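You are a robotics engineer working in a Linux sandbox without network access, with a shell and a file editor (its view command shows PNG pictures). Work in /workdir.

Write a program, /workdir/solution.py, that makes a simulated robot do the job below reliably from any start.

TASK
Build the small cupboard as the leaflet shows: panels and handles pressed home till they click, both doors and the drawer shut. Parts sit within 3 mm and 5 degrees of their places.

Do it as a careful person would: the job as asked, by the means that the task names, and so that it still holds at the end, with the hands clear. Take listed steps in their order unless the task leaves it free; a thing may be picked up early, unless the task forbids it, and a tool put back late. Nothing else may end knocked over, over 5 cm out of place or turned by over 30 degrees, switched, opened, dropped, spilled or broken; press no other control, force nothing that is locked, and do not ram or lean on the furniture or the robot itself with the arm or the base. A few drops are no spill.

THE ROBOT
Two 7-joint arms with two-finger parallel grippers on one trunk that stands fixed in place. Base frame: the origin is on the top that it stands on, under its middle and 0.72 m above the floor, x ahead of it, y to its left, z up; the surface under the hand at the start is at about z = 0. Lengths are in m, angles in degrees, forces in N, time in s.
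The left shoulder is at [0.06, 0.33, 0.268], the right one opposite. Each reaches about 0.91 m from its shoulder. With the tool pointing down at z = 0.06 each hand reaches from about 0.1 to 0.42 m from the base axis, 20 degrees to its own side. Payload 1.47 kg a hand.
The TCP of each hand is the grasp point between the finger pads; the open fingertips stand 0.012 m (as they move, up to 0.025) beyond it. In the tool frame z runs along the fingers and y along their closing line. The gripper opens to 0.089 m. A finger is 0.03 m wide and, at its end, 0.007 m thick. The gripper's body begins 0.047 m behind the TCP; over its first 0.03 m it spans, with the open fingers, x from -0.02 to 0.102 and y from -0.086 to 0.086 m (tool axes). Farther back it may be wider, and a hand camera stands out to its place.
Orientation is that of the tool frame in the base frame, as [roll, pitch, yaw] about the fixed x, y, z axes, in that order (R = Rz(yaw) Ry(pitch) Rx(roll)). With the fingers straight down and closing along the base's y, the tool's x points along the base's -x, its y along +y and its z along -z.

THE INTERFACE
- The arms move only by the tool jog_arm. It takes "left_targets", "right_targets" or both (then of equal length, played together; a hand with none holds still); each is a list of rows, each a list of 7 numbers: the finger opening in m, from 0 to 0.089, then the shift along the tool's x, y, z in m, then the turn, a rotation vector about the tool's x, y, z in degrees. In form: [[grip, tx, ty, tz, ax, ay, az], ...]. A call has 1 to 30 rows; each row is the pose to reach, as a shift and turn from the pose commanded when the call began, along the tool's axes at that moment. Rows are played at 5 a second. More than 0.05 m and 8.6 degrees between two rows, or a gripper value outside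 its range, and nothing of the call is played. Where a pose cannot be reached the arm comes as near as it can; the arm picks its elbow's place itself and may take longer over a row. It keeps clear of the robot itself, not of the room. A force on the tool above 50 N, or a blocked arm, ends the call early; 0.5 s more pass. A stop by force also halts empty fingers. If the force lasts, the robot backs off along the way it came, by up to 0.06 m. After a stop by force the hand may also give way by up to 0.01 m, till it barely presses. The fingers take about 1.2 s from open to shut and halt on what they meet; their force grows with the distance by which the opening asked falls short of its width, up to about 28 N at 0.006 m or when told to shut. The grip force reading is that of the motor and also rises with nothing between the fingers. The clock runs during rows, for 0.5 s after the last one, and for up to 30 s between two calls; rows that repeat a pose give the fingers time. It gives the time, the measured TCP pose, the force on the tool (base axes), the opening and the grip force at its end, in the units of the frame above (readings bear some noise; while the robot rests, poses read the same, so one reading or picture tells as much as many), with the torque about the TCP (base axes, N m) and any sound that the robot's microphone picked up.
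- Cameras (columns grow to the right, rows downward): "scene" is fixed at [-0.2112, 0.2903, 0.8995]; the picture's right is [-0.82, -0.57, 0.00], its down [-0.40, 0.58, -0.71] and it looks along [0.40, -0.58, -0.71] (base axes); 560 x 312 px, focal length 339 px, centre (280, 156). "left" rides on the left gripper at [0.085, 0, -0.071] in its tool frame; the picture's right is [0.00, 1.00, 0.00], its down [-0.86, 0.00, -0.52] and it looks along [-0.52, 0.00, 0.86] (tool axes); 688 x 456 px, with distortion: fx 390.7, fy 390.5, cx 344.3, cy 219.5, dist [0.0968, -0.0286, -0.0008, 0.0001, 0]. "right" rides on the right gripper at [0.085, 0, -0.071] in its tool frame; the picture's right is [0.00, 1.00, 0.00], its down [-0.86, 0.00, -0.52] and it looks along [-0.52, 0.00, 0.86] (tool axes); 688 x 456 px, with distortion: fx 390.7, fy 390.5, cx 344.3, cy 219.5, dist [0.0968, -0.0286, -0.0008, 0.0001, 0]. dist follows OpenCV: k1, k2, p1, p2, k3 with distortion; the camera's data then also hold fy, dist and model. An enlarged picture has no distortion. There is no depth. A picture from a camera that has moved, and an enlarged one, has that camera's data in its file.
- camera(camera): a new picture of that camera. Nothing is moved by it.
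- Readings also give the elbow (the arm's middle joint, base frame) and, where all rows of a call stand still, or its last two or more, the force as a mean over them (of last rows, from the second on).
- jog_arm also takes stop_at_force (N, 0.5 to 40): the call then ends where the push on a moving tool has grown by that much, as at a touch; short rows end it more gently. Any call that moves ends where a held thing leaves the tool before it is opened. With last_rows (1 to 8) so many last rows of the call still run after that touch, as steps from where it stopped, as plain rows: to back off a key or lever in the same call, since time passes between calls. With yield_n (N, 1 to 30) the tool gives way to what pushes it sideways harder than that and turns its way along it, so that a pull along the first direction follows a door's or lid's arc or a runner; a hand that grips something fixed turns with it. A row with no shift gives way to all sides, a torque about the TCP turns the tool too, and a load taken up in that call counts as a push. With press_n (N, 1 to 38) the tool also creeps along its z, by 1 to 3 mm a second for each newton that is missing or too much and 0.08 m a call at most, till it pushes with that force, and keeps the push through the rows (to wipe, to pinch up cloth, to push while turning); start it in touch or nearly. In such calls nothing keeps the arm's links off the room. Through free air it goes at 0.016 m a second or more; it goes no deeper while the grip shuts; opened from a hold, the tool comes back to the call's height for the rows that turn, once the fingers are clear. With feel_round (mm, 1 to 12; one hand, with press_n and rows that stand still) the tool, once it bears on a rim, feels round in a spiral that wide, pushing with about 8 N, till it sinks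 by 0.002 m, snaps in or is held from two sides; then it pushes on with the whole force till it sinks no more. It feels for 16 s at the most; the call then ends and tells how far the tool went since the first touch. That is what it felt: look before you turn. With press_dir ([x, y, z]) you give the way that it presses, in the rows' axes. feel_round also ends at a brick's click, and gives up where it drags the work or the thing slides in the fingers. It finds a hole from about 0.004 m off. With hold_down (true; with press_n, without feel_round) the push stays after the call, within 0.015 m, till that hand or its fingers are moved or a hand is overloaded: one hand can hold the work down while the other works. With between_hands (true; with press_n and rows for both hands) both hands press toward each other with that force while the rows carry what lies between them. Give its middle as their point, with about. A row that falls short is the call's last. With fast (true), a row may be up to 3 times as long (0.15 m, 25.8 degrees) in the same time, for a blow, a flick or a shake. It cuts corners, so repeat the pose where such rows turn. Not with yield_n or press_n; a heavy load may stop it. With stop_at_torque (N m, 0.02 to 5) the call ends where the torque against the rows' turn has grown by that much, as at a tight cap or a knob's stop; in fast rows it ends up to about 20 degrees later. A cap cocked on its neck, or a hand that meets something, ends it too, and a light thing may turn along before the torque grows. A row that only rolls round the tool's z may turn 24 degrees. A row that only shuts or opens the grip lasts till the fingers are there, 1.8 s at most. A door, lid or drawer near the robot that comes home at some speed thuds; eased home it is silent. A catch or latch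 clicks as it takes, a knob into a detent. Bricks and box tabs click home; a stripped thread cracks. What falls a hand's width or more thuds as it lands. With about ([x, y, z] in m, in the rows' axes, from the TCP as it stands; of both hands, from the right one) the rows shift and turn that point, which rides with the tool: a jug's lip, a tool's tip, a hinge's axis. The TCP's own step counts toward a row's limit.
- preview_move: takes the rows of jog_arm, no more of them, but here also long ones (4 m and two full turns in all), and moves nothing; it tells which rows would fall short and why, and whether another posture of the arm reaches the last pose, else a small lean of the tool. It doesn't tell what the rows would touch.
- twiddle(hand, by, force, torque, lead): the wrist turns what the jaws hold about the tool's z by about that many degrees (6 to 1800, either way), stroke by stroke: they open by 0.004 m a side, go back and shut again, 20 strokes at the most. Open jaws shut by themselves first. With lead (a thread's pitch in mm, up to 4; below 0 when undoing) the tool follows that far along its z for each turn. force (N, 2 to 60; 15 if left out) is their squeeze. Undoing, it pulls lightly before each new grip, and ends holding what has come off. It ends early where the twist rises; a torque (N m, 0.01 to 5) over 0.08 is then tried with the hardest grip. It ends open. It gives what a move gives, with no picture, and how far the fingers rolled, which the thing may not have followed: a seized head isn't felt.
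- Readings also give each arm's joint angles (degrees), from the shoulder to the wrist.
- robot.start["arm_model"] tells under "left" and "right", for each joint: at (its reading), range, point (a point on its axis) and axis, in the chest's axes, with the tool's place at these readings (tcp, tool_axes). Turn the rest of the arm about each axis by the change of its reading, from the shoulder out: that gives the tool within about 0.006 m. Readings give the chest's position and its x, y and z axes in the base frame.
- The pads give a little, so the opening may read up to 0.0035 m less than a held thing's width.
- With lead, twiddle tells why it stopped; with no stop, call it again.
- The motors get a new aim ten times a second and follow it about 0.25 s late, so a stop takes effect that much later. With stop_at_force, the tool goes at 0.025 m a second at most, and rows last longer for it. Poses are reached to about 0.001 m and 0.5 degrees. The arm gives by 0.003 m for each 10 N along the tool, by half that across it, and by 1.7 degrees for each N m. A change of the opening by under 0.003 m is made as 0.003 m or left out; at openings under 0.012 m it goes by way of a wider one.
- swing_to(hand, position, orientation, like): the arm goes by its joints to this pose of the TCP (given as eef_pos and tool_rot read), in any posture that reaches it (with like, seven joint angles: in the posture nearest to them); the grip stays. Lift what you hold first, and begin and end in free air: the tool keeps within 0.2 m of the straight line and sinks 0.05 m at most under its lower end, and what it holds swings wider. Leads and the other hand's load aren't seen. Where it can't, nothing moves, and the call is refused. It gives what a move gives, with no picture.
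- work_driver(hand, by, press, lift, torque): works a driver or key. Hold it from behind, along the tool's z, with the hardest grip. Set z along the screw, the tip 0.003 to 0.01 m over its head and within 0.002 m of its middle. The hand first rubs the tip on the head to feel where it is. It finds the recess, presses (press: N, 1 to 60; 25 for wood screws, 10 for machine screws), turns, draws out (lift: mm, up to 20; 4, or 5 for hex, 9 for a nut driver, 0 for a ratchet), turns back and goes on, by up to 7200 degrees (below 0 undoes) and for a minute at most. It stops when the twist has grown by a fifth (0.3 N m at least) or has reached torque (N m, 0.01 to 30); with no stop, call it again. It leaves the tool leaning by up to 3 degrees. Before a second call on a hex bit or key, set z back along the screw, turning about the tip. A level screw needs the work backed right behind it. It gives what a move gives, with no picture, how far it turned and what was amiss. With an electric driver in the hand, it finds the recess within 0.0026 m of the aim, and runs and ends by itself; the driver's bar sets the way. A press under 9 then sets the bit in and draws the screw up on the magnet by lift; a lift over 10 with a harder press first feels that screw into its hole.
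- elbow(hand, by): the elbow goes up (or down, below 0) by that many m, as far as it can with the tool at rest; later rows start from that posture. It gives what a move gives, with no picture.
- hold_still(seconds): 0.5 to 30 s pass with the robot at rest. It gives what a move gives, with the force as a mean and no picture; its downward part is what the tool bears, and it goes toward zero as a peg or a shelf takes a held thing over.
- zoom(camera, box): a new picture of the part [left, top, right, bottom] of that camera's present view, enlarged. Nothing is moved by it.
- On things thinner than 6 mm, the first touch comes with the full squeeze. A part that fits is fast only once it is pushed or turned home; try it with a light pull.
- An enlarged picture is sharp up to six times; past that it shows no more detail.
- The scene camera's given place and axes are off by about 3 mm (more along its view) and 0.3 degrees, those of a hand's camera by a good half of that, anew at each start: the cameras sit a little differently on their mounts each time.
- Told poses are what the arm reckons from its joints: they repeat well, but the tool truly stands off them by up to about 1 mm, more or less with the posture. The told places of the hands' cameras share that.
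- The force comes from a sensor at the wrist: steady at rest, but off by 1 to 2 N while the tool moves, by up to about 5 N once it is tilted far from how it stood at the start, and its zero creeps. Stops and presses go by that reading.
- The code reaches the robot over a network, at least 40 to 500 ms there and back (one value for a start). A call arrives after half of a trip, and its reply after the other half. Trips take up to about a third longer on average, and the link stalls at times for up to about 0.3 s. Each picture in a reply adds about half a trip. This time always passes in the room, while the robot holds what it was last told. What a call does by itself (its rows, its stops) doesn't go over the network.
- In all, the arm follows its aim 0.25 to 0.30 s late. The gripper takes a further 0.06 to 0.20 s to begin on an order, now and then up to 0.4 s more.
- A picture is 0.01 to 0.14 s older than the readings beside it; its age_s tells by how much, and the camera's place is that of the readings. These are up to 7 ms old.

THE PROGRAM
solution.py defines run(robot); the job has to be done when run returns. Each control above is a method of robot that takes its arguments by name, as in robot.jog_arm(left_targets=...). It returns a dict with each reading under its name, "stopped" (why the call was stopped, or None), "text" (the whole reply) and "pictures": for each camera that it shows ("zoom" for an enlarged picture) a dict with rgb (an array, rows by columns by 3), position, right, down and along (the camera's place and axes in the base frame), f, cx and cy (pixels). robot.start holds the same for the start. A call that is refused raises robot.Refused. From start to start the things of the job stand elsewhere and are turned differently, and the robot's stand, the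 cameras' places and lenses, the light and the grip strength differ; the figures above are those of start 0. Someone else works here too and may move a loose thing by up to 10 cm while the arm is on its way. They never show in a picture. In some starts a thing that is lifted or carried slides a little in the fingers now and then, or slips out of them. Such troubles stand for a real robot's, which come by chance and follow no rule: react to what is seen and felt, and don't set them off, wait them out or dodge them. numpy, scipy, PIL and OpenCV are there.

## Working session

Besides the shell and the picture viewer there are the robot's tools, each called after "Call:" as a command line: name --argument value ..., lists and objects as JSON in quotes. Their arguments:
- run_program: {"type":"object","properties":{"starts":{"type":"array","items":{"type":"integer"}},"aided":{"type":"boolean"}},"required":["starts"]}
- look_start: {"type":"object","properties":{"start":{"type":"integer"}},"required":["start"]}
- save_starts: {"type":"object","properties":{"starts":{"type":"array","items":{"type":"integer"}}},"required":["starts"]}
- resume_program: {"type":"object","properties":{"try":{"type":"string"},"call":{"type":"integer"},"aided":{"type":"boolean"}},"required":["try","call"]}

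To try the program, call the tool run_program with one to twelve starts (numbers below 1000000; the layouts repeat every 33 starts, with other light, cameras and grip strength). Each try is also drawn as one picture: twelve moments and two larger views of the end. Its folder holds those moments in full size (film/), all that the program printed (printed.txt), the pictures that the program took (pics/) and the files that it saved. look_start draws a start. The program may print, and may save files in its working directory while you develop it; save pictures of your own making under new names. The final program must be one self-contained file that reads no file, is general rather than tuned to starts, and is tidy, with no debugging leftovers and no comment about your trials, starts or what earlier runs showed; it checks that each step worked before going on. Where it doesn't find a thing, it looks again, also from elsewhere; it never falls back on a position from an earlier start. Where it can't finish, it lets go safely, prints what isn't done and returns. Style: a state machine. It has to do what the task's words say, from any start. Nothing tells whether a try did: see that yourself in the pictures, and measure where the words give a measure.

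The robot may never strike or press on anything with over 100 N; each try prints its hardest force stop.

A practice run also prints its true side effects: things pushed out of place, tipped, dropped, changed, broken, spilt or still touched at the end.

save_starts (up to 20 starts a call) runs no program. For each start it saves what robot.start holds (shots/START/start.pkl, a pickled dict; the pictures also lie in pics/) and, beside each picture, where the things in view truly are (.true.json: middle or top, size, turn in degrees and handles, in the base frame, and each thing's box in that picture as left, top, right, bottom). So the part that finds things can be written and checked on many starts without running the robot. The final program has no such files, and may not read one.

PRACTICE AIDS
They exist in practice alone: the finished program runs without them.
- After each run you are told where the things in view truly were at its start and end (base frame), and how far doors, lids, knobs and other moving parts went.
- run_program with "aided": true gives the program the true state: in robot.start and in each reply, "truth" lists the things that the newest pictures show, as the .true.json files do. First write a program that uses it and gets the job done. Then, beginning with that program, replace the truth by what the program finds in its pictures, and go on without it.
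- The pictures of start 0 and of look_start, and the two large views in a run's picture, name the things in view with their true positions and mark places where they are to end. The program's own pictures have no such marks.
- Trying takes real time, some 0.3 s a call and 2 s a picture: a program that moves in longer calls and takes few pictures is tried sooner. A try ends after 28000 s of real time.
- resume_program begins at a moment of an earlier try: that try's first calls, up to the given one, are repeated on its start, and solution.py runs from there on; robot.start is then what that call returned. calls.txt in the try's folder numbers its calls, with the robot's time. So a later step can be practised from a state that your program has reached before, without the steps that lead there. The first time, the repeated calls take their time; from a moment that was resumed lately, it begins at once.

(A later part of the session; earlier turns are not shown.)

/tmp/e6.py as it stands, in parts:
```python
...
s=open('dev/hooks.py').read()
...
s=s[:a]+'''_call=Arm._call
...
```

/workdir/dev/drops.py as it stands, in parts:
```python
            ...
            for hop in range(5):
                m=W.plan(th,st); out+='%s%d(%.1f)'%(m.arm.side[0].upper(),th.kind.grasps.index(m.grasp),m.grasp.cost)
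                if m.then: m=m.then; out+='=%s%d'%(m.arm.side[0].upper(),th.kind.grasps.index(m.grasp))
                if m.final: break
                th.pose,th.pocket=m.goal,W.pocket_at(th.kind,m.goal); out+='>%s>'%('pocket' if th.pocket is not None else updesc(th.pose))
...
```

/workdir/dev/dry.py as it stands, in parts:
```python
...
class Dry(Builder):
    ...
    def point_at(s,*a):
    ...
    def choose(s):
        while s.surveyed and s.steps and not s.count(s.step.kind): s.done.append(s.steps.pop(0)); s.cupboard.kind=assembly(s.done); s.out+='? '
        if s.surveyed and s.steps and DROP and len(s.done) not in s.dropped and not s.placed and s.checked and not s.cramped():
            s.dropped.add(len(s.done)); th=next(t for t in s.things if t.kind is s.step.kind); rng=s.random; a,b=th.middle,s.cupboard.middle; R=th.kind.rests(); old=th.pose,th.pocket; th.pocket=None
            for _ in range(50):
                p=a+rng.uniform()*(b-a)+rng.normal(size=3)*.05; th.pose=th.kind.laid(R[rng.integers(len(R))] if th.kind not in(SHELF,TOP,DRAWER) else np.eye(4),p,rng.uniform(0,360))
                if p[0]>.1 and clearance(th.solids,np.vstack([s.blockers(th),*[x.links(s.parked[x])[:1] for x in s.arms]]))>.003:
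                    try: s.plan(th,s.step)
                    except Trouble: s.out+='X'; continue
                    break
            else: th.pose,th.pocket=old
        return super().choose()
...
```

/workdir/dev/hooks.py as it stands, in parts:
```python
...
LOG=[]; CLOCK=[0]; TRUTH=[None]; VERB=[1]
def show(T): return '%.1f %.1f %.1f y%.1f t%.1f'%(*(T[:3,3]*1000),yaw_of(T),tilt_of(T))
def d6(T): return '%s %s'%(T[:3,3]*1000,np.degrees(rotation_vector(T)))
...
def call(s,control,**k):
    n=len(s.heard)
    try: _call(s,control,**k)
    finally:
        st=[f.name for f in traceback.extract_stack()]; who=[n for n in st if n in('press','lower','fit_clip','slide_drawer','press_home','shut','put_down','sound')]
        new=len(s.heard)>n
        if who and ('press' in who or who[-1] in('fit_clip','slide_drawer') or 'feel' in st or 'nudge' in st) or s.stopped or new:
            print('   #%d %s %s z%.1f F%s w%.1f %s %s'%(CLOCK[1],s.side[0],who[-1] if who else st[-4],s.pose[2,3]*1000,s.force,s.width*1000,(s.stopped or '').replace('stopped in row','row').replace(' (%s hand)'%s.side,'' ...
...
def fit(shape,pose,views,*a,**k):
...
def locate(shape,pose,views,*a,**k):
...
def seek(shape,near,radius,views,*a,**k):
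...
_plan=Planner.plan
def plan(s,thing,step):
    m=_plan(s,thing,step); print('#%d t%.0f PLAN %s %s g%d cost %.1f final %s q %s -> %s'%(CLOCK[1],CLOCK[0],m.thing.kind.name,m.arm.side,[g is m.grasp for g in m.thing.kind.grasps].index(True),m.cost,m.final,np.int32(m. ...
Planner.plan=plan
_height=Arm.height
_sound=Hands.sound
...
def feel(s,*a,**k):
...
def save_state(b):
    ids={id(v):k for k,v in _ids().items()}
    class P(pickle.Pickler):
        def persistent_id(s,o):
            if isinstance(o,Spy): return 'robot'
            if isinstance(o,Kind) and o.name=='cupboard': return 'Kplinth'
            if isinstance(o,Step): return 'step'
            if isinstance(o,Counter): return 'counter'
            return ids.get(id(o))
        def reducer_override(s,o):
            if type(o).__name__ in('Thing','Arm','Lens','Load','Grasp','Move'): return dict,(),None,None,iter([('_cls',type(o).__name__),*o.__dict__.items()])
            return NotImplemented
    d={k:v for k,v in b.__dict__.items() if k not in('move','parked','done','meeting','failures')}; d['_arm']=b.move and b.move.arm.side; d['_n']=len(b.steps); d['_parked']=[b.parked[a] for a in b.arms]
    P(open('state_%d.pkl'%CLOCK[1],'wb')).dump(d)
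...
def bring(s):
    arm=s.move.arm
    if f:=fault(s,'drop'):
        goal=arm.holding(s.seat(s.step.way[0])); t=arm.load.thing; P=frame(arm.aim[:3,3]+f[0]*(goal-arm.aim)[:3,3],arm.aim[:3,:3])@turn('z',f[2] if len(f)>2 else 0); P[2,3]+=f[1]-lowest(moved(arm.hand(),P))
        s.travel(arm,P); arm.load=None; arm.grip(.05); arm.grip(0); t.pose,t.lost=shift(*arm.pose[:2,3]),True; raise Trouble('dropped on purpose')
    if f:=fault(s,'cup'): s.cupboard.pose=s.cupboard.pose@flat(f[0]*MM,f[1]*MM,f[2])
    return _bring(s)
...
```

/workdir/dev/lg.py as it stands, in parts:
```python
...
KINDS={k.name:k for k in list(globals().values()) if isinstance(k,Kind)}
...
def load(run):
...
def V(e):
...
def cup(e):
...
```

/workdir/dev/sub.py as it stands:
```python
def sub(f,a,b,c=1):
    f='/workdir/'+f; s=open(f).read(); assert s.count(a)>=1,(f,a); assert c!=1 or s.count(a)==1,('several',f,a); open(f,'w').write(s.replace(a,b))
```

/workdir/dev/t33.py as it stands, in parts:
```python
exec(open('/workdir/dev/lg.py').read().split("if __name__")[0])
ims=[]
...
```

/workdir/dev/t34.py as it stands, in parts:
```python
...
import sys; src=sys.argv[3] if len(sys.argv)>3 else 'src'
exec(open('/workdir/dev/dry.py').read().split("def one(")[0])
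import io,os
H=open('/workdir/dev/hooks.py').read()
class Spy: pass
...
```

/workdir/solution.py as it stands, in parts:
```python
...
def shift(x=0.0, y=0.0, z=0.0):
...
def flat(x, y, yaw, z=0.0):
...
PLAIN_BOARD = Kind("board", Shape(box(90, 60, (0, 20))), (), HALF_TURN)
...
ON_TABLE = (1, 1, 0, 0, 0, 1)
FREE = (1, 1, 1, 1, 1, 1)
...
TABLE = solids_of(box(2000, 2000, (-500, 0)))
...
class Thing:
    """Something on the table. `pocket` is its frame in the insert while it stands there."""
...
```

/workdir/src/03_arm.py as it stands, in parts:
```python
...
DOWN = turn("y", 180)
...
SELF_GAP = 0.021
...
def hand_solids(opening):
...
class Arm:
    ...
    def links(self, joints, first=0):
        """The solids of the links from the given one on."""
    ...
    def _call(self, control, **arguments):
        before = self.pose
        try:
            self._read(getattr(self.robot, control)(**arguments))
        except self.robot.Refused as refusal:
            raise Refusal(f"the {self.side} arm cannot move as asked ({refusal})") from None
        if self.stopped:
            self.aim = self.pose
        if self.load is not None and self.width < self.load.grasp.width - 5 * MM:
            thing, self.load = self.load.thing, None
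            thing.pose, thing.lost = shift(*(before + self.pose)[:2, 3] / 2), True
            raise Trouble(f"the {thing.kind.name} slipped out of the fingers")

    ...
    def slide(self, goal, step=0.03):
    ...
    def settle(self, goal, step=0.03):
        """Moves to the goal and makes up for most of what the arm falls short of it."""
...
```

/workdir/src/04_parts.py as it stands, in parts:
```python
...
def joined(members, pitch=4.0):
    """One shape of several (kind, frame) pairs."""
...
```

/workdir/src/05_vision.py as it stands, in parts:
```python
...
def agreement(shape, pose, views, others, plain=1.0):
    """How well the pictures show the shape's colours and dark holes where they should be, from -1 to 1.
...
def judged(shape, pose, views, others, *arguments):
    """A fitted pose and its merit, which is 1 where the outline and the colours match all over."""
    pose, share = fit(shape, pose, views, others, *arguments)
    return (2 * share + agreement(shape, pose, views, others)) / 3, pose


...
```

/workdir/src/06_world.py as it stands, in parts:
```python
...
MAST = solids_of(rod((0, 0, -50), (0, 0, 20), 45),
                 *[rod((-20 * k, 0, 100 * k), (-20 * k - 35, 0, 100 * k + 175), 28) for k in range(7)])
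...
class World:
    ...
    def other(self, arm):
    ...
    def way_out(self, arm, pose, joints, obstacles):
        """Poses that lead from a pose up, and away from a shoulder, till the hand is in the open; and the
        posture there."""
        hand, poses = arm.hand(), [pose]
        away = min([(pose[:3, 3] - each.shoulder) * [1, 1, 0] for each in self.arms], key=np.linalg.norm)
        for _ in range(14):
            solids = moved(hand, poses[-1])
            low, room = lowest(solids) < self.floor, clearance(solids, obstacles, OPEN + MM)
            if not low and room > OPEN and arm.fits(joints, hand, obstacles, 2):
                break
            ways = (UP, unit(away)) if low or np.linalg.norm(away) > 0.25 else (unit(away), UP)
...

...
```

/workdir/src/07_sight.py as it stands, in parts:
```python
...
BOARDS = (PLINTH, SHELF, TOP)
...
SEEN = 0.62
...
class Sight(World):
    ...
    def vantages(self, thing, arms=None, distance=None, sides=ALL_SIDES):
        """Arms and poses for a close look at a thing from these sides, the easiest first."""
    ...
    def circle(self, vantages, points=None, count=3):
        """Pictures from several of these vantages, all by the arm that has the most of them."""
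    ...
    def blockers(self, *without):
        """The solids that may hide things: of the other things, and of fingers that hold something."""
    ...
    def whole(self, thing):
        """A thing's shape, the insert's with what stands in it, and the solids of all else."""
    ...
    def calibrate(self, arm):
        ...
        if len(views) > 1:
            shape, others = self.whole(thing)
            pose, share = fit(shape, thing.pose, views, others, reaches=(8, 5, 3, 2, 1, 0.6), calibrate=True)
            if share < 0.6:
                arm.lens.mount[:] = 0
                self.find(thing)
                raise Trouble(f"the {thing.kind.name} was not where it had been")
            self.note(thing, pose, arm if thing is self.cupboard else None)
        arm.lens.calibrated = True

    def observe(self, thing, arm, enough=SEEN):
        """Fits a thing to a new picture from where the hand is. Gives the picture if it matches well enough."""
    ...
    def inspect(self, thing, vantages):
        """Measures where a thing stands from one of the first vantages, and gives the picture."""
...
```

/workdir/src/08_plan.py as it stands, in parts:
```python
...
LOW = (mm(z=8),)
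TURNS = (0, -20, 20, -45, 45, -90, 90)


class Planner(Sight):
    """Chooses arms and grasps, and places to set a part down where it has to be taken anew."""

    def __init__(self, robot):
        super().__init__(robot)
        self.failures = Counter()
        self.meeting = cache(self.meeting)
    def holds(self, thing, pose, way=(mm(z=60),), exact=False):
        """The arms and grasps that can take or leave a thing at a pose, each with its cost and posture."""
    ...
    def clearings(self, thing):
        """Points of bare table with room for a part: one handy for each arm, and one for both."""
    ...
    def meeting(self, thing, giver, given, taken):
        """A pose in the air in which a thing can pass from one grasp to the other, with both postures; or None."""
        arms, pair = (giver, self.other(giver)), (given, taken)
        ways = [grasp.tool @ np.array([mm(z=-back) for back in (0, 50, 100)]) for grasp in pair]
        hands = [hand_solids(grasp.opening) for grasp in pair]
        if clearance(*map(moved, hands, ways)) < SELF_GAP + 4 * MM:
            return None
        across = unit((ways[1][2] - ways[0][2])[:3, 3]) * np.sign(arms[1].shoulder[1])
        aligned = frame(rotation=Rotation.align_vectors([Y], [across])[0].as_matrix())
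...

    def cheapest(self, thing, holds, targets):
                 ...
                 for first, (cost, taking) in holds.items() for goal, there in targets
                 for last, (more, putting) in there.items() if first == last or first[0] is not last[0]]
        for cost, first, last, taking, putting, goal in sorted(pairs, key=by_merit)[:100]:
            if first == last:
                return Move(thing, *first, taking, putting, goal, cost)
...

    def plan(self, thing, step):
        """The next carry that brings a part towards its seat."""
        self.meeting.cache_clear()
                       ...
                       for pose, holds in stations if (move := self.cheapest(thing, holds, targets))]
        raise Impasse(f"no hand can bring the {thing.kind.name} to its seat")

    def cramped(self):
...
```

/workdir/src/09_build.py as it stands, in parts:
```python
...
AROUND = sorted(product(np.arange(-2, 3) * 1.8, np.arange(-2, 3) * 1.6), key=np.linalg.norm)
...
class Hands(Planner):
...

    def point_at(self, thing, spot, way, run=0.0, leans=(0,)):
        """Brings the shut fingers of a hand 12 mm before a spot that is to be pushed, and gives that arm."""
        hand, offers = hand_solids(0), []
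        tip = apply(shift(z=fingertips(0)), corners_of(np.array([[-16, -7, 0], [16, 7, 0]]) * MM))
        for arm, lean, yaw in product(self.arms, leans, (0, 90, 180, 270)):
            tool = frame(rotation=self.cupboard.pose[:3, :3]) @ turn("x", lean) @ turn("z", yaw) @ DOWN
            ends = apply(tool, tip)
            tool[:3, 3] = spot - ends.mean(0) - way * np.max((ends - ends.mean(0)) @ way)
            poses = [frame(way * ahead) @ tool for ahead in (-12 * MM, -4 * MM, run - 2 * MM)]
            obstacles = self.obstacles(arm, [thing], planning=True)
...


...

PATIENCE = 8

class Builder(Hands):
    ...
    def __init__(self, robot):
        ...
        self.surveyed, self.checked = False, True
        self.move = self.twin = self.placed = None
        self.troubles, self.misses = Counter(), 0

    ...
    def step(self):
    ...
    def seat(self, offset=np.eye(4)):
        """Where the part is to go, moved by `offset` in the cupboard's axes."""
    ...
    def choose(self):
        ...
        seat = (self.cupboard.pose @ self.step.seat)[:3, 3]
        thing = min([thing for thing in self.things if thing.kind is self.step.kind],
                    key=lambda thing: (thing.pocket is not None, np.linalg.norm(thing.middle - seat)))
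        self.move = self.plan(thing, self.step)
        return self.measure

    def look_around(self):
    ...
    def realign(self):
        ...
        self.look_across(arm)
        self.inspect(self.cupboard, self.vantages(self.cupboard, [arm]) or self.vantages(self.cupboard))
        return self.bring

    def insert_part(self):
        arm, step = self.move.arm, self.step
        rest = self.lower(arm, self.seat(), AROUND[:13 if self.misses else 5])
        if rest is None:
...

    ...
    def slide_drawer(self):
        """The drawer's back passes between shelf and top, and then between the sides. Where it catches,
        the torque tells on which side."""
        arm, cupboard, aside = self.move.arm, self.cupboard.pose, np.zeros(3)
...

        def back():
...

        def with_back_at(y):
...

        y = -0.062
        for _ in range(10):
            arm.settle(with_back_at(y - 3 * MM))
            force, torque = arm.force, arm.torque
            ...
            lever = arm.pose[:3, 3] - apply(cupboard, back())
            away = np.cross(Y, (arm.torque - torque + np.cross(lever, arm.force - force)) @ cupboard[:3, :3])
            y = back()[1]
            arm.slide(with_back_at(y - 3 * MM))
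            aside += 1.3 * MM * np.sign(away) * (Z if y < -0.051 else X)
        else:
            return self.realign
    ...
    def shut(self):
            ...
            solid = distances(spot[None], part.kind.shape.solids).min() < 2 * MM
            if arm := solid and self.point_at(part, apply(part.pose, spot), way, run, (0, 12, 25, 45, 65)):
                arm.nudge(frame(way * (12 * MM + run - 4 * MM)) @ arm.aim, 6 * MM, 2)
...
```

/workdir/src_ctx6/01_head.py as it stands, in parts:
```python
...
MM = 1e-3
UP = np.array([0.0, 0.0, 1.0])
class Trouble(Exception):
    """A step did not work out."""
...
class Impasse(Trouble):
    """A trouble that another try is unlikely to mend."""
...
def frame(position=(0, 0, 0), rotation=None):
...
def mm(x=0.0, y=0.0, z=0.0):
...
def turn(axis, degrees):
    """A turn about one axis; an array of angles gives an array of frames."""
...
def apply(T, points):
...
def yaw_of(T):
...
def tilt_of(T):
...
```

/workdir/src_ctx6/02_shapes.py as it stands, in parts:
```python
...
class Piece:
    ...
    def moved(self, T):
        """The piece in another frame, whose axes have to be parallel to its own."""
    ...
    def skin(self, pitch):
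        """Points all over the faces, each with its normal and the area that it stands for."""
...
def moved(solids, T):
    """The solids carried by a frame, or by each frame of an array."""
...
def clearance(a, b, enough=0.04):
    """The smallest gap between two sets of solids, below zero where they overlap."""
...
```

```bash
cd /workdir && cat > /tmp/e.py <<'E'
import sys; sys.path.insert(0,'dev')
from sub import sub
sub('src/08_plan.py','''        arms, pair = (giver, self.other(giver)), (given, taken)
        ways = [grasp.tool @ np.array([mm(z=-back) for back in (0, 50, 100)]) for grasp in pair]
        hands = [hand_solids(grasp.opening) for grasp in pair]
        if clearance(*map(moved, hands, ways)) < SELF_GAP + 4 * MM:
            return None
''','''        arms = giver, self.other(giver)
        ways, hands = zip(*[(grasp.tool @ BACKING, hand_solids(grasp.opening)) for grasp in (given, taken)])
''')
sub('src/08_plan.py','''                 for last, (more, putting) in there.items() if first == last or first[0] is not last[0]]
''','''                 for last, (more, putting) in there.items()
                 if first == last or first[0] is not last[0] and compatible(first[1], last[1])]
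''')
sub('src/08_plan.py','''TURNS = (0, -20, 20, -45, 45, -90, 90)
''','''TURNS = (0, -20, 20, -45, 45, -90, 90)
BACKING = np.array([mm(z=-back) for back in (0, 50, 100)])


@cache
def compatible(*pair):
    """Whether two hands have room for these grasps on a part at the same time."""
    return clearance(*[moved(hand_solids(grasp.opening), grasp.tool @ BACKING) for grasp in pair]) > SELF_GAP + 4 * MM
''')
E
python /tmp/e.py; export OMP_NUM_THREADS=1 OPENBLAS_NUM_THREADS=1; python -W ignore dev/t37.py 029_start174 445 | tail -2; (python -W ignore dev/drops.py 0 12 5 > /tmp/a.txt & python -W ignore dev/drops.py 0 5 1 3 9 > /tmp/b.txt; wait); cat /tmp/a.txt /tmp/b.txt
```

```text
left 33 None 17.41781037041942 False
7.662105083465576
5/0 L22 door handle up+x at 0.43,-0.31 gap40: R40(3.0)>+x>L49(3.0)>+z>L5(0.0) 38s
5/1 L27 door handle up+z at 0.37,-0.44 gap18: R4(1.8) 0s
5/2 L25 door handle up+x at 0.33,-0.43 gap40: R42(3.0)>+x>L49(3.0)>+z>L5(0.0) 65s
5/3 L4 door handle up-y at 0.26,0.01 gap4: FAIL here=0 1s
5/4 L4 door handle up-x at 0.34,-0.32 gap15: L46(3.0)>-x>L52(3.0)>+z>L0(0.0) 31s
5/5 L17 door handle up-z at 0.34,-0.26 gap30: L20(1.0)>-z>L62(3.0)>-y>L59(3.0)>+z>L5(0.0) 47s
5/6 L14 door handle up-x at 0.41,-0.38 gap40: R44(3.0)>-x>L52(3.0)>+z>L0(0.0) 32s
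5/7 L32 door handle up-z at 0.32,-0.12 gap12: FAIL here=0 0s
5/8 L23 door handle up+x at 0.53,-0.53 gap16: FAIL here=0 0s
5/9 L28 door handle up+z at 0.26,-0.07 gap18: L11(2.0)>+z>L5(0.0) 12s
5/10 L25 door handle up+x at 0.24,-0.41 gap40: R41(3.0)>+x>L49(3.0)>+z>L5(0.0) 45s
5/11 L2 door handle up-y at 0.21,-0.46 gap40: R56(3.0)>+z>L0(0.0) 21s
1/0 L17 tall side up+x at 0.37,-0.12 gap17: L24(2.6) 1s
1/1 L17 tall side up+y at 0.45,0.08 gap16: R28(3.0)=L3 10s
1/2 L28 tall side up+x at 0.49,0.08 gap37: L4(1.0) 1s
1/3 L32 tall side up+y at 0.35,0.10 gap6: R29(3.0)=L0 7s
1/4 L14 tall side up+x at 0.27,0.08 gap12: R48(3.0)=L0 8s
3/0 L31 left door up+z at 0.46,0.26 gap11: L3(0.0) 1s
3/1 L14 left door up-z at 0.29,0.07 gap9: R47(3.0)=L0 14s
3/2 L15 left door up-y at 0.43,-0.13 gap22: L31(3.0)=R3 10s
3/3 L20 left door up-x at 0.41,-0.19 gap29: FAIL here=0 0s
3/4 L6 left door up+y at 0.23,-0.24 gap30: L14(3.0)=R0 12s
9/0 L8 low side up+x at 0.16,0.11 gap14: R53(3.0)=L6 10s
9/1 L22 low side up+y at 0.30,0.17 gap13: R31(3.0)=L6 8s
9/2 L31 low side up+z at 0.19,0.20 gap29: FAIL here=0 1s
9/3 L12 low side up-z at 0.20,0.18 gap25: R52(4.8)=L6 9s
9/4 L12 low side up+x at 0.23,0.17 gap16: L20(2.6) 1s
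```

```bash
cd /workdir && cp -r src src_ctx7 && cat > /tmp/e.py <<'E'
import sys; sys.path.insert(0,'dev')
from sub import sub
sub('src/05_vision.py','''    """A fitted pose and its merit, which is 1 where the outline and the colours match all over."""
    pose, share = fit(shape, pose, views, others, *arguments)
    return (2 * share + agreement(shape, pose, views, others)) / 3, pose
''','''    """A fitted pose and its merit, which is 1 where the outline and the colours match all over. Of two
    poses that look alike, the upright one is the likelier."""
    pose, share = fit(shape, pose, views, others, *arguments)
    return (2 * share + agreement(shape, pose, views, others)) / 3 + 0.04 * min(pose[2, 2], 0), pose
''')
sub('src/08_plan.py','''        """The next carry that brings a part towards its seat."""''','''        """The next carry that brings a part towards its seat, or None."""''')
sub('src/08_plan.py','''        raise Impasse(f"no hand can bring the {thing.kind.name} to its seat")
''','''        return None
''')
B='src/09_build.py'
sub(B,'''    def point_at(self, thing, spot, way, run=0.0, leans=(0,)):
        """Brings the shut fingers of a hand 12 mm before a spot that is to be pushed, and gives that arm."""''',
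'''    def point_at(self, thing, spot, way, run=0.0, leans=(0,), heading=None):
        """Brings the shut fingers of a hand 12 mm before a spot that is to be touched along `way` and moved
        by `run`, and gives that arm. The hand leans about the x axis of the cupboard, or of `heading`."""''')
sub(B,'''        for arm, lean, yaw in product(self.arms, leans, (0, 90, 180, 270)):
            tool = frame(rotation=self.cupboard.pose[:3, :3]) @ turn("x", lean) @ turn("z", yaw) @ DOWN
''','''        heading = frame(rotation=self.cupboard.pose[:3, :3]) if heading is None else heading
        for arm, lean, yaw in product(self.arms, leans, (0, 90, 180, 270)):
            tool = heading @ turn("x", lean) @ turn("z", yaw) @ DOWN
''')
sub(B,'''            poses = [frame(way * ahead) @ tool for ahead in (-12 * MM, -4 * MM, run - 2 * MM)]''',
'''            poses = [frame(ahead) @ tool for ahead in (-12 * MM * way, -4 * MM * way, run - 2 * MM * way)]''')
sub(B,'''self.point_at(part, apply(part.pose, spot), way, run, (0, 12, 25, 45, 65)):''','''self.point_at(part, apply(part.pose, spot), way, run * way, (0, 12, 25, 45, 65)):''')
sub(B,'''        thing = min([thing for thing in self.things if thing.kind is self.step.kind],
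                    key=lambda thing: (thing.pocket is not None, np.linalg.norm(thing.middle - seat)))
        self.move = self.plan(thing, self.step)
        return self.measure
''','''        self.part = min([thing for thing in self.things if thing.kind is self.step.kind],
                        key=lambda thing: (thing.pocket is not None, np.linalg.norm(thing.middle - seat)))
        if move := self.plan(self.part, self.step):
            self.move = move
        return self.measure if move else self.drag

    def drag(self):
        """Pulls a part that no hand can take a little way into the open, with shut fingers on its top."""
        part, shape = self.part, self.part.kind.shape
        others = np.vstack([self.blockers(part), *[arm.links(arm.joints)[:1] for arm in self.arms]])
        tops = apply(part.pose, shape.skin[shape.normal @ part.pose[2, :3] > 0.5])
        spot = max(tops, key=lambda top: 4 * top[2] - np.linalg.norm((top - part.middle)[:2]))
        spots, runs = self.clearings(part), []
        for heading in turn("z", np.arange(0, 360, 30)):
            run = -0.05 * heading[:3, 1]
            rooms = [clearance(moved(part.solids, frame(share * run)), others, 0.1) for share in (0, 0.3, 0.6, 1)]
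            if min(rooms) > min(rooms[0], 0.01) - 2 * MM and len(spots):
                runs.append((0.3 * np.linalg.norm(spots - spot - run, axis=1).min() - rooms[-1], run, heading))
        for _, run, heading in sorted(runs, key=by_merit) if part.pocket is None else ():
            if arm := self.point_at(part, spot, -UP, run, (0, 20, 40), heading):
                part.lost = True
                if arm.feel(mm(z=-17) @ arm.aim, 2.5):
                    arm.feel(frame(run - 0.7 * MM * UP) @ arm.aim, 8, 4 * MM)
                arm.slide(mm(z=20) @ arm.aim)
                part.pose = frame(run) @ part.pose
                raise Trouble(f"the {part.kind.name} lay where no hand could take it")
        raise Impasse(f"no hand can bring the {part.kind.name} to its seat")
''')
sub(B,"self.move = self.twin = self.placed = None","self.part = self.move = self.twin = self.placed = None")
sub(B,"PATIENCE = 8","PATIENCE = 12")
sub(B,'''        self.inspect(self.cupboard, self.vantages(self.cupboard, [arm]) or self.vantages(self.cupboard))
        return self.bring
''','''        if self.step.kind not in BOARDS:        # a board in the hand hides the cupboard
            self.inspect(self.cupboard, self.vantages(self.cupboard, [arm]) or self.vantages(self.cupboard))
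        return self.bring
''')
sub(B,"AROUND[:13 if self.misses else 5]","AROUND if self.misses else AROUND[:13]")
sub(B,'''        the torque tells on which side."""''','''        force and torque tell on which side."""''')
sub(B,'''        for _ in range(10):
            arm.settle(with_back_at(y - 3 * MM))''','''        for _ in range(14):
            arm.settle(with_back_at(y - 3 * MM))''')
sub(B,'''            away = np.cross(Y, (arm.torque - torque + np.cross(lever, arm.force - force)) @ cupboard[:3, :3])
            y = back()[1]
            arm.slide(with_back_at(y - 3 * MM))
            aside += 1.3 * MM * np.sign(away) * (Z if y < -0.051 else X)
''','''            push = (arm.force - force) @ cupboard[:3, :3]
            x, _, z = np.cross(Y, (arm.torque - torque + np.cross(lever, arm.force - force)) @ cupboard[:3, :3]) / -push[1]
            y = back()[1]
            arm.slide(with_back_at(y - 3 * MM))
            aside += MM * (1.3 * np.sign(x) * X if y > -0.051 and abs(x) > 0.045 else Z * (2 if z > -0.01 else -1.5))
''')
sub('dev/hooks.py',"    m=_plan(s,thing,step); print(","    m=_plan(s,thing,step)\n    if m is None: print('#%d t%.0f NOPLAN here %d'%(CLOCK[1],CLOCK[0],len(s.holds(thing,thing.pose)))); return\n    print(")
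sub('dev/hooks.py',"'meeting','failures')","'meeting','failures','part')")
sub('dev/hooks.py',"'put_down','sound')]","'put_down','sound','drag')]")
sub('dev/drops.py',"m=W.plan(th,st); out+=","m=W.plan(th,st)\n                if m is None: raise Trouble()\n                out+=")
sub('dev/dry.py',"""                    try: s.plan(th,s.step)
                    except Trouble: s.out+='X'; continue
""","""                    if not s.plan(th,s.step): s.out+='X'; continue
""")
E
python /tmp/e.py; cat dev/lg.py | head -30
```

```text
exec(open('/workdir/dev/dv.py').read())
KINDS={k.name:k for k in list(globals().values()) if isinstance(k,Kind)}
def d6(T): return '%s %s'%(T[:3,3]*1000,np.degrees(rotation_vector(T)))
def load(run):
    d=sorted(glob.glob(f'/workdir/runs/{run}*'))[0]; L=pickle.load(open(d+'/log.pkl','rb'))
    return L
def V(e):
    P=e['told']; p=dict(rgb=cv2.imdecode(e['png'],1),position=P[:3,3],right=P[:3,0],down=P[:3,1],along=P[:3,2],f=e['f'],cx=e['centre'][0]+.5,cy=e['centre'][1]+.5)
    v=View(p,Lens(e['lens'][0].copy(),e['lens'][1]),moved(finger_solids(e['width']),e['pose']),NONE); v.blind|=cv2.imdecode(e['blind'],0)>0
    return v
def cup(e):
    return next(T for n,T in e['things'] if n in('cupboard','plinth')), [(KINDS[n],T) for n,T in e['members']]
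def pic(e,over=True):
    v=V(e); im=v.rgb[:,:,::-1].copy()
    if over:
        for n,T in e['things']:
            sh=joined(cup(e)[1]) if n=='cupboard' else KINDS[n].shape
            if n not in('leaflet','insert'): draw(v,sh,T,im=im,colour=(255,128,0))
        if e['load']: draw(v,joined([(KINDS[n],T) for n,T in e['members']]) if e['load'][0]=='cupboard' else KINDS[e['load'][0]].shape,e['pose']@e['load'][1],im=im)
    return im
if __name__=='__main__' and len(sys.argv)>2:
    L=load(sys.argv[1]); idx=[int(a) for a in sys.argv[4:]]
    sheet([pic(L[abs(i)],i>=0) for i in idx],int(sys.argv[2]),float(sys.argv[3]),labels=['%d %s'%(i,L[abs(i)]['who'][-1]) for i in idx])
```

```bash
cd /workdir && grep -c "def drag" src/09_build.py && cat > /tmp/t.py <<'E'
exec(open('/workdir/dev/lg.py').read().split("if __name__")[0].replace('xx',''))
def show(T): return '%.1f %.1f %.1f y%.1f t%.1f'%(*(T[:3,3]*1000),yaw_of(T),tilt_of(T))
def others(e,name): return np.vstack([MAST]+[moved((joined(cup(e)[1]) if n=='cupboard' else KINDS[n].shape).solids,T) for n,T in e['things'] if n!=name])
for run,name,A,B,near in (('029_start165','shelf',(52,53,54),(55,56,57),(.316,-.318,.14)),('029_start169','drawer',(63,64,65),(66,67,68),(.47,-.33,.02))):
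    L=load(run)
    for idx,r in ((A,.25),(B,.06)):
        q,T=seek(KINDS[name].shape,np.array(near),r,[V(L[i]) for i in idx],others(L[idx[0]],name)); print(run,q,show(T))
E
python -W ignore /tmp/t.py
```

```text
1
029_start165 0.5316899476204316 314.6 -325.6 147.8 y134.2 t174.8
029_start165 0.610105756222484 300.3 -336.1 99.9 y-42.8 t107.0
029_start169 0.7524939101218427 470.0 -364.3 52.4 y-152.5 t179.4
029_start169 0.7501996597144474 469.6 -365.6 -1.5 y27.5 t0.3
```

```bash
cd /workdir && cat > /tmp/e.py <<'E'
import sys; sys.path.insert(0,'dev')
from sub import sub
sub('src/03_arm.py','''        before = self.pose
        try:''','''        try:''')
sub('src/03_arm.py','''            thing, self.load = self.load.thing, None
            thing.pose, thing.lost = shift(*(before + self.pose)[:2, 3] / 2), True
''','''            thing, self.load = self.load.thing, None
            thing.lost = True
''')
sub('src/07_sight.py','''        shape, others = self.whole(thing)
        for attempt in range(4):
            if attempt < 2:
                spot = Thing(PLAIN_BOARD, flat(*last[:2, 3], 45 * attempt))
                views = self.circle(self.vantages(spot, distance=0.45 + 0.1 * attempt))[1]
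                guesses = [seek(shape, spot.middle, 0.25 + 0.15 * attempt, views, others, bulky)] if views else []
''','''        shape, others = self.whole(thing)
        while not bulky and clearance(moved(shape.solids, last), np.vstack([TABLE, others])) > MM:
            last = mm(z=-2) @ last
        for attempt in range(4):
            if attempt < 2:
                spot = Thing(PLAIN_BOARD, flat(*last[:2, 3], 45 * attempt))
                views = self.circle(self.vantages(spot, distance=0.45 + 0.1 * attempt))[1]
                guesses = views and [max(locate(shape, last, views, others, ON_TABLE if bulky else FREE),
                                         seek(shape, spot.middle, 0.25 + 0.15 * attempt, views, others, bulky), key=by_merit)]
''')
sub('dev/hooks.py',"t.pose,t.lost=shift(*arm.pose[:2,3]),True; raise","t.lost=True; raise")
E
python /tmp/e.py; dev/mk.sh; cat >> solution.py <<'E'
FAULTS={
 177:{0:('drop',.1,.15,10),1:('drop',.5,.15,30),3:('drop',.6,.15,20),5:('drop',.4,.17,0),7:('drop',.3,.15,10)},
 179:{2:('drop',.0,.15,15),4:('drop',.15,.15,-20),6:('drop',.3,.17,20),9:('drop',.5,.2,10),12:('drop',.3,.17,0)},
 180:{1:('drop',.6,.15,-30),5:('drop',.1,.17,0),8:('drop',.5,.17,20),11:('drop',.4,.15,20),13:('drop',.3,.17,20)},
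 182:{0:('drop',.6,.15,20),3:('drop',.3,.2,0),6:('drop',.5,.2,-20),8:('drop',.1,.15,10),10:('drop',.2,.17,-20)}}
E
```

```text
2549 solution.py
```

Call:
run_program --starts '[177,179,180,182]' --aided true

```text
start 177: the program ran to its end; ended at 2618 s after 1156 calls; force stops 0; side effects: mc back low was dropped, not set down; mc shelf was dropped, not set down; mc door0 was dropped, not set down; picture: runs/030_start177/film.png
truly, at the start (base frame, m): small cupboard plinth middle [0.29, -0.087, 0.014], turned 177.0 degrees; left small pink door middle [0.373, 0.298, 0.065], turned -77.0 degrees; right small pink door middle [0.402, 0.177, 0.065], turned -77.0 degrees; small drawer middle [0.514, -0.502, 0.027], turned -112.0 degrees; tall back panel middle [0.495, 0.263, 0.066], turned -77.0 degrees; tall side panel middle [0.427, 0.31, 0.066], turned -167.0 degrees; tall side panel middle [0.455, 0.19, 0.066], turned -167.0 degrees; door handle middle [0.209, -0.452, 0.009], turned 37.0 degrees; small cupboard shelf middle [0.224, -0.332, 0.015], turned 5.0 degrees; low back panel middle [0.334, 0.225, 0.044], turned -77.0 degrees; low side panel middle [0.266, 0.272, 0.044], turned -167.0 degrees; low side panel middle [0.295, 0.152, 0.044], turned -167.0 degrees; small cupboard top middle [0.44, -0.278, 0.016], turned -108.0 degrees; carrying handle middle [0.306, -0.545, 0.008], turned 83.0 degrees; packing insert middle [0.388, 0.237, 0.014], turned -77.0 degrees; small cupboard leaflet middle [0.665, -0.089, 0.133], turned -89.0 degrees
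truly, at the end (base frame, m): small cupboard plinth middle [0.288, -0.089, 0.014], turned 177.0 degrees; left small pink door middle [0.334, -0.039, 0.071], turned 177.0 degrees; right small pink door middle [0.248, -0.033, 0.071], turned 177.0 degrees; small drawer middle [0.29, -0.074, 0.17], turned 177.0 degrees; tall back panel middle [0.285, -0.141, 0.072], turned 177.0 degrees; tall side panel middle [0.206, -0.084, 0.072], turned 177.0 degrees; tall side panel middle [0.37, -0.094, 0.072], turned 177.0 degrees; door handle middle [0.317, -0.03, 0.112], turned 177.0 degrees; door handle middle [0.265, -0.027, 0.112], turned 177.0 degrees; small cupboard shelf middle [0.288, -0.089, 0.137], turned 177.0 degrees; low back panel middle [0.285, -0.141, 0.171], turned -3.0 degrees; low side panel middle [0.206, -0.084, 0.171], turned 177.0 degrees; low side panel middle [0.37, -0.094, 0.171], turned 177.0 degrees; small cupboard top middle [0.288, -0.089, 0.214], turned 176.0 degrees; carrying handle middle [0.288, -0.089, 0.243], turned 176.0 degrees
in 14 troubles 8 The cupboard is built. calls 1155 clock 2618 real 4172 cpu 516 views 164

start 179: the program ran to its end; ended at 2000 s after 923 calls; force stops 1, the hardest at 50 N; side effects: none; picture: runs/030_start179/film.png
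truly, at the start (base frame, m): small cupboard plinth middle [0.219, -0.035, 0.014], turned 165.0 degrees; left small pink door middle [0.3, 0.325, 0.065], turned -73.0 degrees; right small pink door middle [0.336, 0.206, 0.065], turned -73.0 degrees; small drawer middle [0.59, -0.451, 0.027], turned -141.0 degrees; tall back panel middle [0.423, 0.298, 0.066], turned -73.0 degrees; tall side panel middle [0.353, 0.341, 0.066], turned -163.0 degrees; tall side panel middle [0.389, 0.222, 0.066], turned -163.0 degrees; door handle middle [0.447, -0.47, 0.009], turned 69.0 degrees; door handle middle [0.125, -0.201, 0.009], turned 127.0 degrees; small cupboard shelf middle [0.276, -0.237, 0.015], turned -93.0 degrees; low back panel middle [0.265, 0.25, 0.044], turned -73.0 degrees; low side panel middle [0.195, 0.294, 0.044], turned -163.0 degrees; low side panel middle [0.231, 0.175, 0.044], turned -163.0 degrees; small cupboard top middle [0.429, -0.196, 0.016], turned -90.0 degrees; carrying handle middle [0.279, -0.376, 0.008], turned -9.0 degrees; small cupboard leaflet middle [0.651, 0.019, 0.133], turned -90.0 degrees
truly, at the end (base frame, m): small cupboard plinth middle [0.22, -0.043, 0.014], turned 165.0 degrees; left small pink door middle [0.275, -0.002, 0.071], turned 166.0 degrees; right small pink door middle [0.192, 0.019, 0.071], turned 165.0 degrees; small drawer middle [0.224, -0.028, 0.17], turned 165.0 degrees; tall back panel middle [0.207, -0.093, 0.072], turned -15.0 degrees; tall side panel middle [0.141, -0.022, 0.072], turned 165.0 degrees; tall side panel middle [0.3, -0.064, 0.072], turned 165.0 degrees; door handle middle [0.211, 0.022, 0.112], turned 165.0 degrees; door handle middle [0.261, 0.009, 0.112], turned 165.0 degrees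; small cupboard shelf middle [0.22, -0.043, 0.137], turned 165.0 degrees; low back panel middle [0.207, -0.093, 0.171], turned 165.0 degrees; low side panel middle [0.3, -0.064, 0.171], turned 166.0 degrees; small cupboard top middle [0.22, -0.043, 0.214], turned 165.0 degrees; carrying handle middle [0.22, -0.043, 0.243], turned -15.0 degrees
in 14 troubles 5 The cupboard is built. calls 923 clock 2000 real 3426 cpu 221 views 101

start 180: the program ran to its end; ended at 271 s after 118 calls; force stops 0; side effects: none; picture: runs/030_start180/film.png
truly, at the start (base frame, m): small cupboard plinth middle [0.413, -0.278, 0.014], turned -1.0 degrees; left small pink door middle [0.272, 0.062, 0.065], turned -110.0 degrees; right small pink door middle [0.23, -0.055, 0.065], turned -110.0 degrees; small drawer middle [0.44, -0.767, 0.027], turned 176.0 degrees; tall back panel middle [0.355, -0.034, 0.066], turned -110.0 degrees; tall side panel middle [0.324, 0.043, 0.066], turned 160.0 degrees; tall side panel middle [0.282, -0.074, 0.066], turned 160.0 degrees; door handle middle [0.221, -0.266, 0.009], turned -54.0 degrees; door handle middle [0.152, -0.633, 0.009], turned 69.0 degrees; small cupboard shelf middle [0.212, -0.511, 0.015], turned -8.0 degrees; low back panel middle [0.199, 0.022, 0.044], turned -110.0 degrees; low side panel middle [0.168, 0.099, 0.044], turned 160.0 degrees; low side panel middle [0.127, -0.018, 0.044], turned 160.0 degrees; small cupboard top middle [0.424, -0.52, 0.016], turned 68.0 degrees; carrying handle middle [0.116, -0.783, 0.008], turned -106.0 degrees; packing insert middle [0.251, 0.003, 0.014], turned -110.0 degrees
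truly, at the end (base frame, m): small cupboard plinth middle [0.413, -0.278, 0.014], turned -1.0 degrees; left small pink door middle [0.272, 0.062, 0.065], turned -110.0 degrees; right small pink door middle [0.221, -0.051, 0.065], turned -110.0 degrees; small drawer middle [0.44, -0.767, 0.027], turned 176.0 degrees; tall back panel middle [0.414, -0.226, 0.072], turned 179.0 degrees; tall side panel middle [0.324, 0.043, 0.066], turned 160.0 degrees; tall side panel middle [0.27, -0.081, 0.044], turned 160.0 degrees; door handle middle [0.221, -0.266, 0.009], turned -54.0 degrees; door handle middle [0.152, -0.633, 0.009], turned 69.0 degrees; small cupboard shelf middle [0.212, -0.511, 0.015], turned -8.0 degrees; low back panel middle [0.2, 0.022, 0.044], turned -110.0 degrees; low side panel middle [0.169, 0.098, 0.044], turned 160.0 degrees; low side panel middle [0.127, -0.018, 0.044], turned 160.0 degrees; small cupboard top middle [0.424, -0.52, 0.016], turned 68.0 degrees; carrying handle middle [0.116, -0.783, 0.008], turned -106.0 degrees
in 1 troubles 4 Not done: tall side, tall side, left door, right door, door handle, door handle, shelf, lo calls 118 clock 271 real 701 cpu 307 views 28

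start 182: the program ran to its end; ended at 677 s after 263 calls; force stops 0; side effects: none; picture: runs/030_start182/film.png
truly, at the start (base frame, m): small cupboard plinth middle [0.461, -0.142, 0.014], turned -80.0 degrees; left small pink door middle [0.225, 0.176, 0.065], turned -83.0 degrees; right small pink door middle [0.241, 0.053, 0.065], turned -83.0 degrees; small drawer middle [0.48, -0.617, 0.027], turned 159.0 degrees; tall back panel middle [0.342, 0.128, 0.066], turned -83.0 degrees; tall side panel middle [0.28, 0.182, 0.066], turned -173.0 degrees; tall side panel middle [0.295, 0.059, 0.066], turned -173.0 degrees; door handle middle [0.07, -0.487, 0.009], turned 144.0 degrees; door handle middle [0.179, -0.501, 0.009], turned -150.0 degrees; small cupboard shelf middle [0.244, -0.319, 0.015], turned -74.0 degrees; low back panel middle [0.179, 0.107, 0.044], turned -83.0 degrees; low side panel middle [0.116, 0.162, 0.044], turned -173.0 degrees; low side panel middle [0.132, 0.039, 0.044], turned -173.0 degrees; small cupboard top middle [0.435, -0.403, 0.016], turned -89.0 degrees; carrying handle middle [0.296, -0.487, 0.008], turned -89.0 degrees; small cupboard leaflet middle [0.664, -0.211, 0.133], turned -91.0 degrees
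truly, at the end (base frame, m): small cupboard plinth middle [0.463, -0.142, 0.014], turned -80.0 degrees; left small pink door middle [0.251, 0.037, 0.056], turned -84.0 degrees; right small pink door middle [0.23, 0.052, 0.065], turned -83.0 degrees; small drawer middle [0.48, -0.617, 0.027], turned 159.0 degrees; tall back panel middle [0.514, -0.133, 0.072], turned -80.0 degrees; tall side panel middle [0.478, -0.223, 0.072], turned 100.0 degrees; tall side panel middle [0.449, -0.061, 0.072], turned -80.0 degrees; door handle middle [0.07, -0.487, 0.009], turned 144.0 degrees; door handle middle [0.179, -0.501, 0.009], turned -150.0 degrees; small cupboard shelf middle [0.244, -0.319, 0.015], turned -74.0 degrees; low back panel middle [0.179, 0.107, 0.044], turned -83.0 degrees; low side panel middle [0.116, 0.162, 0.044], turned -173.0 degrees; low side panel middle [0.132, 0.039, 0.044], turned -173.0 degrees; small cupboard top middle [0.435, -0.403, 0.016], turned -89.0 degrees; carrying handle middle [0.296, -0.487, 0.008], turned -89.0 degrees
in 3 troubles 6 Not done: left door, right door, door handle, door handle, shelf, low back, low side, low  calls 263 clock 677 real 1293 cpu 290 views 50
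```

```bash
cd /workdir && cat > dev/s.sh <<'E'
#!/bin/bash
# s.sh RUN : short story of the troubles in a run
f=$(ls -d /workdir/runs/$1*)/out.txt
grep -E 'FAULT|Trouble|^  confirm|PLAN|is in\.|drag|REFUSED|applied [1-9]|Traceback|Error|NOT SEEN' $f | sed -E 's/^#([0-9]+) t[0-9]+ PLAN .* (l|r)[a-z]+ g([0-9]+) cost ([0-9.]+) final (.).*\] ?(THEN )?(g[0-9]+)?$/\2\3=\7\5/; s/=T/F/; s/=F/>/; s/^The (.*) is in\./[\1]/; s/Trouble: (the )?/!/; s/ of the fingers//; s/dropped on purpose.//; s/^  confirm [a-z ]+(True|False) ([-0-9]+)\.. ([-0-9]+)\.. ([-0-9]+)\.. y\S+ t([0-9]+)\.. \S+/@\1(\2,\3,\4 t\5)/; s/.*sounded .* applied/slid/; s/.*observe (.*) \[.*\] \[.*q(\S+) .*NOT SEEN/?\2/; s/^ +#([0-9]+) . drag z([0-9.]+) F(\[.*\]).*/drag\2\3/' | uniq | tr -s ' ' | tr '\n' ' ' | sed -E 's/\] ([lr][0-9]+F )*\[/, /g' | fold -w 4000; echo
E
chmod +x dev/s.sh; for s in 177 179 180 182; do echo == $s; dev/s.sh 030_start$s; done
```

```text
== 177
l3F FAULT ('drop', 0.1, 0.15, 10) ! @True(507,215,35 t108) err [ 1.1 -0. ] 0.3 tilt 108/108 l32=g0F slid 1.8 [tall back] r0F FAULT ('drop', 0.5, 0.15, 30) ! @True(423,47,5 t90) err [-1.8 0. ] -0.7 tilt 90/90 l29=g3F [tall side, tall side] l0F FAULT ('drop', 0.6, 0.15, 20) ! @True(401,176,105 t179) err [-1. -0.8] -0.3 r42=g3F  REFUSED swing_to it found no way there; nothing moved [ 23 8 0 92 -59 -26 93,  40 18 0 79 -29 28 20, 'run', 'run', 'run', 'present', 'travel'] !left arm does not take the planned posture. @True(339,7,63 t89) err [ 0.4 -0.6] 9.5 tilt 90/90 l67=g3F slid 1.3 [left door] r0F ?0.42 r0F ?-0.12 !right door is not where it was. @False(382,235,0 t0) err [ 0.4 -0.8] -0.6 @False(382,235,0 t0) err [ 0.1 -0.9] -0.6 @False(383,235,0 t0) err [ 1. -0.3] -0.6 @False(383,235,-0 t0) err [ 1. -0.3] -0.4 @True(382,235,-0 t0) err [ 0.1 -0.2] -0.6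 @True(100,105,4 t89) err [0.3 0.6] -0.4 tilt 90/90 r31=g0F [right door] r6F FAULT ('drop', 0.4, 0.17, 0) ! @True(282,-316,8 t90) err [-2.6 14.4] -1.1 tilt 90/180 #667 t1585 NOPLAN here 0 drag61.1[0.6 2.7 0.3] drag61.6[ 0.3 2.5 -0.1] !door handle lay where no hand could take it. @True(272,-294,38 t179) err [-0.8 0.3] 0.2 tilt 180/180 l25> r9F [door handle] l61> l59> l0F [door handle] l5F FAULT ('drop', 0.3, 0.15, 10) ! @True(245,-256,-1 t0) err [-0.4 -0.7] 0.3 l3F [shelf, low back, low side] r0F ?0.60 r0F [low side, top] r15> r3F [carrying handle, drawer] 
== 179
l3F [tall back, tall side] l3F FAULT ('drop', 0.0, 0.15, 15) ! @True(386,342,47 t113) err [ 0.2 -0. ] -11.7 tilt 113/113 l34=g0F slid 1.3 [tall side, left door] r0F FAULT ('drop', 0.15, 0.15, -20) ! @True(342,116,18 t89) err [ 0.4 -0.2] 0.5 tilt 90/90 l41> l31=g3F [right door, door handle] r0F FAULT ('drop', 0.3, 0.17, 20) ! @True(403,-313,18 t180) err [ 0.6 -1.1] -0.3 tilt 180/180 r62> r59> r5F [door handle, shelf, low back] r0F FAULT ('drop', 0.5, 0.2, 10) ! @True(238,130,48 t131) err [-1.1 -0.6] 2.2 tilt 132/132 l31=g6F [low side, low side, top] r13> r3F FAULT ('drop', 0.3, 0.17, 0) !right arm was stopped on its way (stopped in row 5 (right hand): the force on the tool passed its limit at 50 N (the readings are from after the stop); the commanded pose is now the measured one). r0F [carrying handle, drawer] 
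== 180
r0F [tall back] r0F FAULT ('drop', 0.6, 0.15, -30) ! @True(229,-67,66 t117) err [-0.5 0.3] 0.4 tilt 117/117 #115 t234 NOPLAN here 0 !no hand can bring the tall side to its seat. #115 t234 NOPLAN here 0 !no hand can bring the tall side to its seat. #115 t234 NOPLAN here 0 !no hand can bring the tall side to its seat. 
== 182
l3F FAULT ('drop', 0.6, 0.15, 20) ! @True(470,57,87 t90) err [ 0. -0.5] 0.6 tilt 90/90 l3F [tall back] l3F slid 18.8 [tall side, tall side] r0F FAULT ('drop', 0.3, 0.2, 0) ! @True(268,43,9 t21) err [-0.8 -0.6] 0.0 tilt 21/22 #226 t514 NOPLAN here 0 drag142.8[-0.5 -0.1 1. ] drag142.1[-0.3 -0.1 0.2] !left door lay where no hand could take it. @True(268,43,9 t21) err [-0.4 0.2] 0.1 tilt 22/22 #260 t637 NOPLAN here 0 !no hand can bring the left door to its seat. #260 t637 NOPLAN here 0 !no hand can bring the left door to its seat. #260 t637 NOPLAN here 0 !no hand can bring the left door to its seat. 
```

```bash
cd /workdir && python dev/f.py 030_start180 3 0.5 25 26 27 && cp dev/m.png /tmp/m1.png && python dev/f.py 030_start182 3 0.5 40 41 42 && python -c "
import cv2,numpy as np
a,b=cv2.imread('/tmp/m1.png'),cv2.imread('/workdir/dev/m.png'); w=min(a.shape[1],b.shape[1]); cv2.imwrite('/workdir/dev/m.png',np.vstack([a[:,:w],b[:,:w]]))"; grep -n -A16 "REFUSED" runs/030_start177/out.txt | grep -v "^.*   #" | cut -c1-190; grep -B3 "REFUSED" runs/030_start177/out.txt | cut -c1-190
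```

```text
103:   REFUSED swing_to it found no way there; nothing moved [ 23   8   0  92 -59 -26  93] [ 40  18   0  79 -29  28  20] ['run', 'run', 'run', 'present', 'travel']
104-  v54 l observe left door [ -1.4  -0.3 -10.4] [0.  0.5 0. ] q0.92 err [-0.2 -0. ] -0.5 tilt 90/90 
105-  v55 l observe left door [-0.4 -0.1  0.2] [0. 0. 0.] q0.91 err [-0.5 -0.2] -0.6 tilt 90/90 
106-Trouble: the left arm does not take the planned posture.
107-  v58 find left door [-0.3 22.4 27.6] [  0.4 -16.3  29.6] q0.59
108-  v58 seek left door 342.7 -101.8 46.0 y-121.3 t90.8 q0.69
109-  v61 confirm left door [  1.6 -44.4   7.5] [-2.1  3.7 -6.3] q0.68
110-  v61 seek left door 339.3 7.3 63.5 y-175.5 t89.9 q0.91
111-  v61 lying left door 336.7 -32.6 102.9 y85.8 t174.6 q0.51
112-  confirm left door True 339.3 7.3 63.5 y-175.5 t89.9 False err [ 0.4 -0.6] 9.5 tilt 90/90
113-  v62 l observe cupboard [0.7 0.7 0. ] [0. 0. 0.] q0.90 err [1.4 0.6] 0.2 
114-   truth: cup [-1.4 -0.5] 0.2 | left pink [-43.4 -50.3  64. ] y88 t90 | tall side [82.1  0.3 72. ] y0 t0 | tall side [-81.1  -0.2  72. ] y0 t0
115-#360 t824 PLAN left door left g67 cost 8.4 final False q [ 50   4   0 133   0  42 -44] -> [ 30 -29   0 144  45  47 -87] THEN g3
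116-  v63 r observe cupboard [-0.3 -0.1  0. ] [0.  0.  0.2] q0.91 err [1.  0.4] 0.5 
117-#369 t855 PLAN left door left g67 cost 8.2 final False q [ 50   4   0 133   0  42 -44] -> [ 30 -29   0 144  45  47 -87] THEN g3
118-  v64 l observe left door [ 0.  -0.1  1.2] [-0.3 -0.   0. ] q0.86 err [ 0.4 -0.5] 9.8 tilt 90/90 
119-  v65 r observe left door [ 0.6 -1.1 -0.4] [0.  0.3 0. ] q0.79 err [ 1.9 -1.5] 0.4 tilt 50/50 
   truth: cup [-0.7  0.2] 0.2 | left pink [-43.4 -50.3  64. ] y88 t90 | tall side [82.1  0.3 72. ] y0 t0 | tall side [-81.1  -0.2  72. ] y0 t0
#295 t655 PLAN left door right g42 cost 8.2 final False q [ 56  33   0  90   0  56 -46] -> [  6  18   0 142 -83 -87 108] THEN g3
  v53 r observe left door [ 2.5  0.4 -0. ] [-0.  0. -6.] q0.80 err [ 1.6 -0.2] 5.7 
   REFUSED swing_to it found no way there; nothing moved [ 23   8   0  92 -59 -26  93] [ 40  18   0  79 -29  28  20] ['run', 'run', 'run', 'present', 'travel']
```

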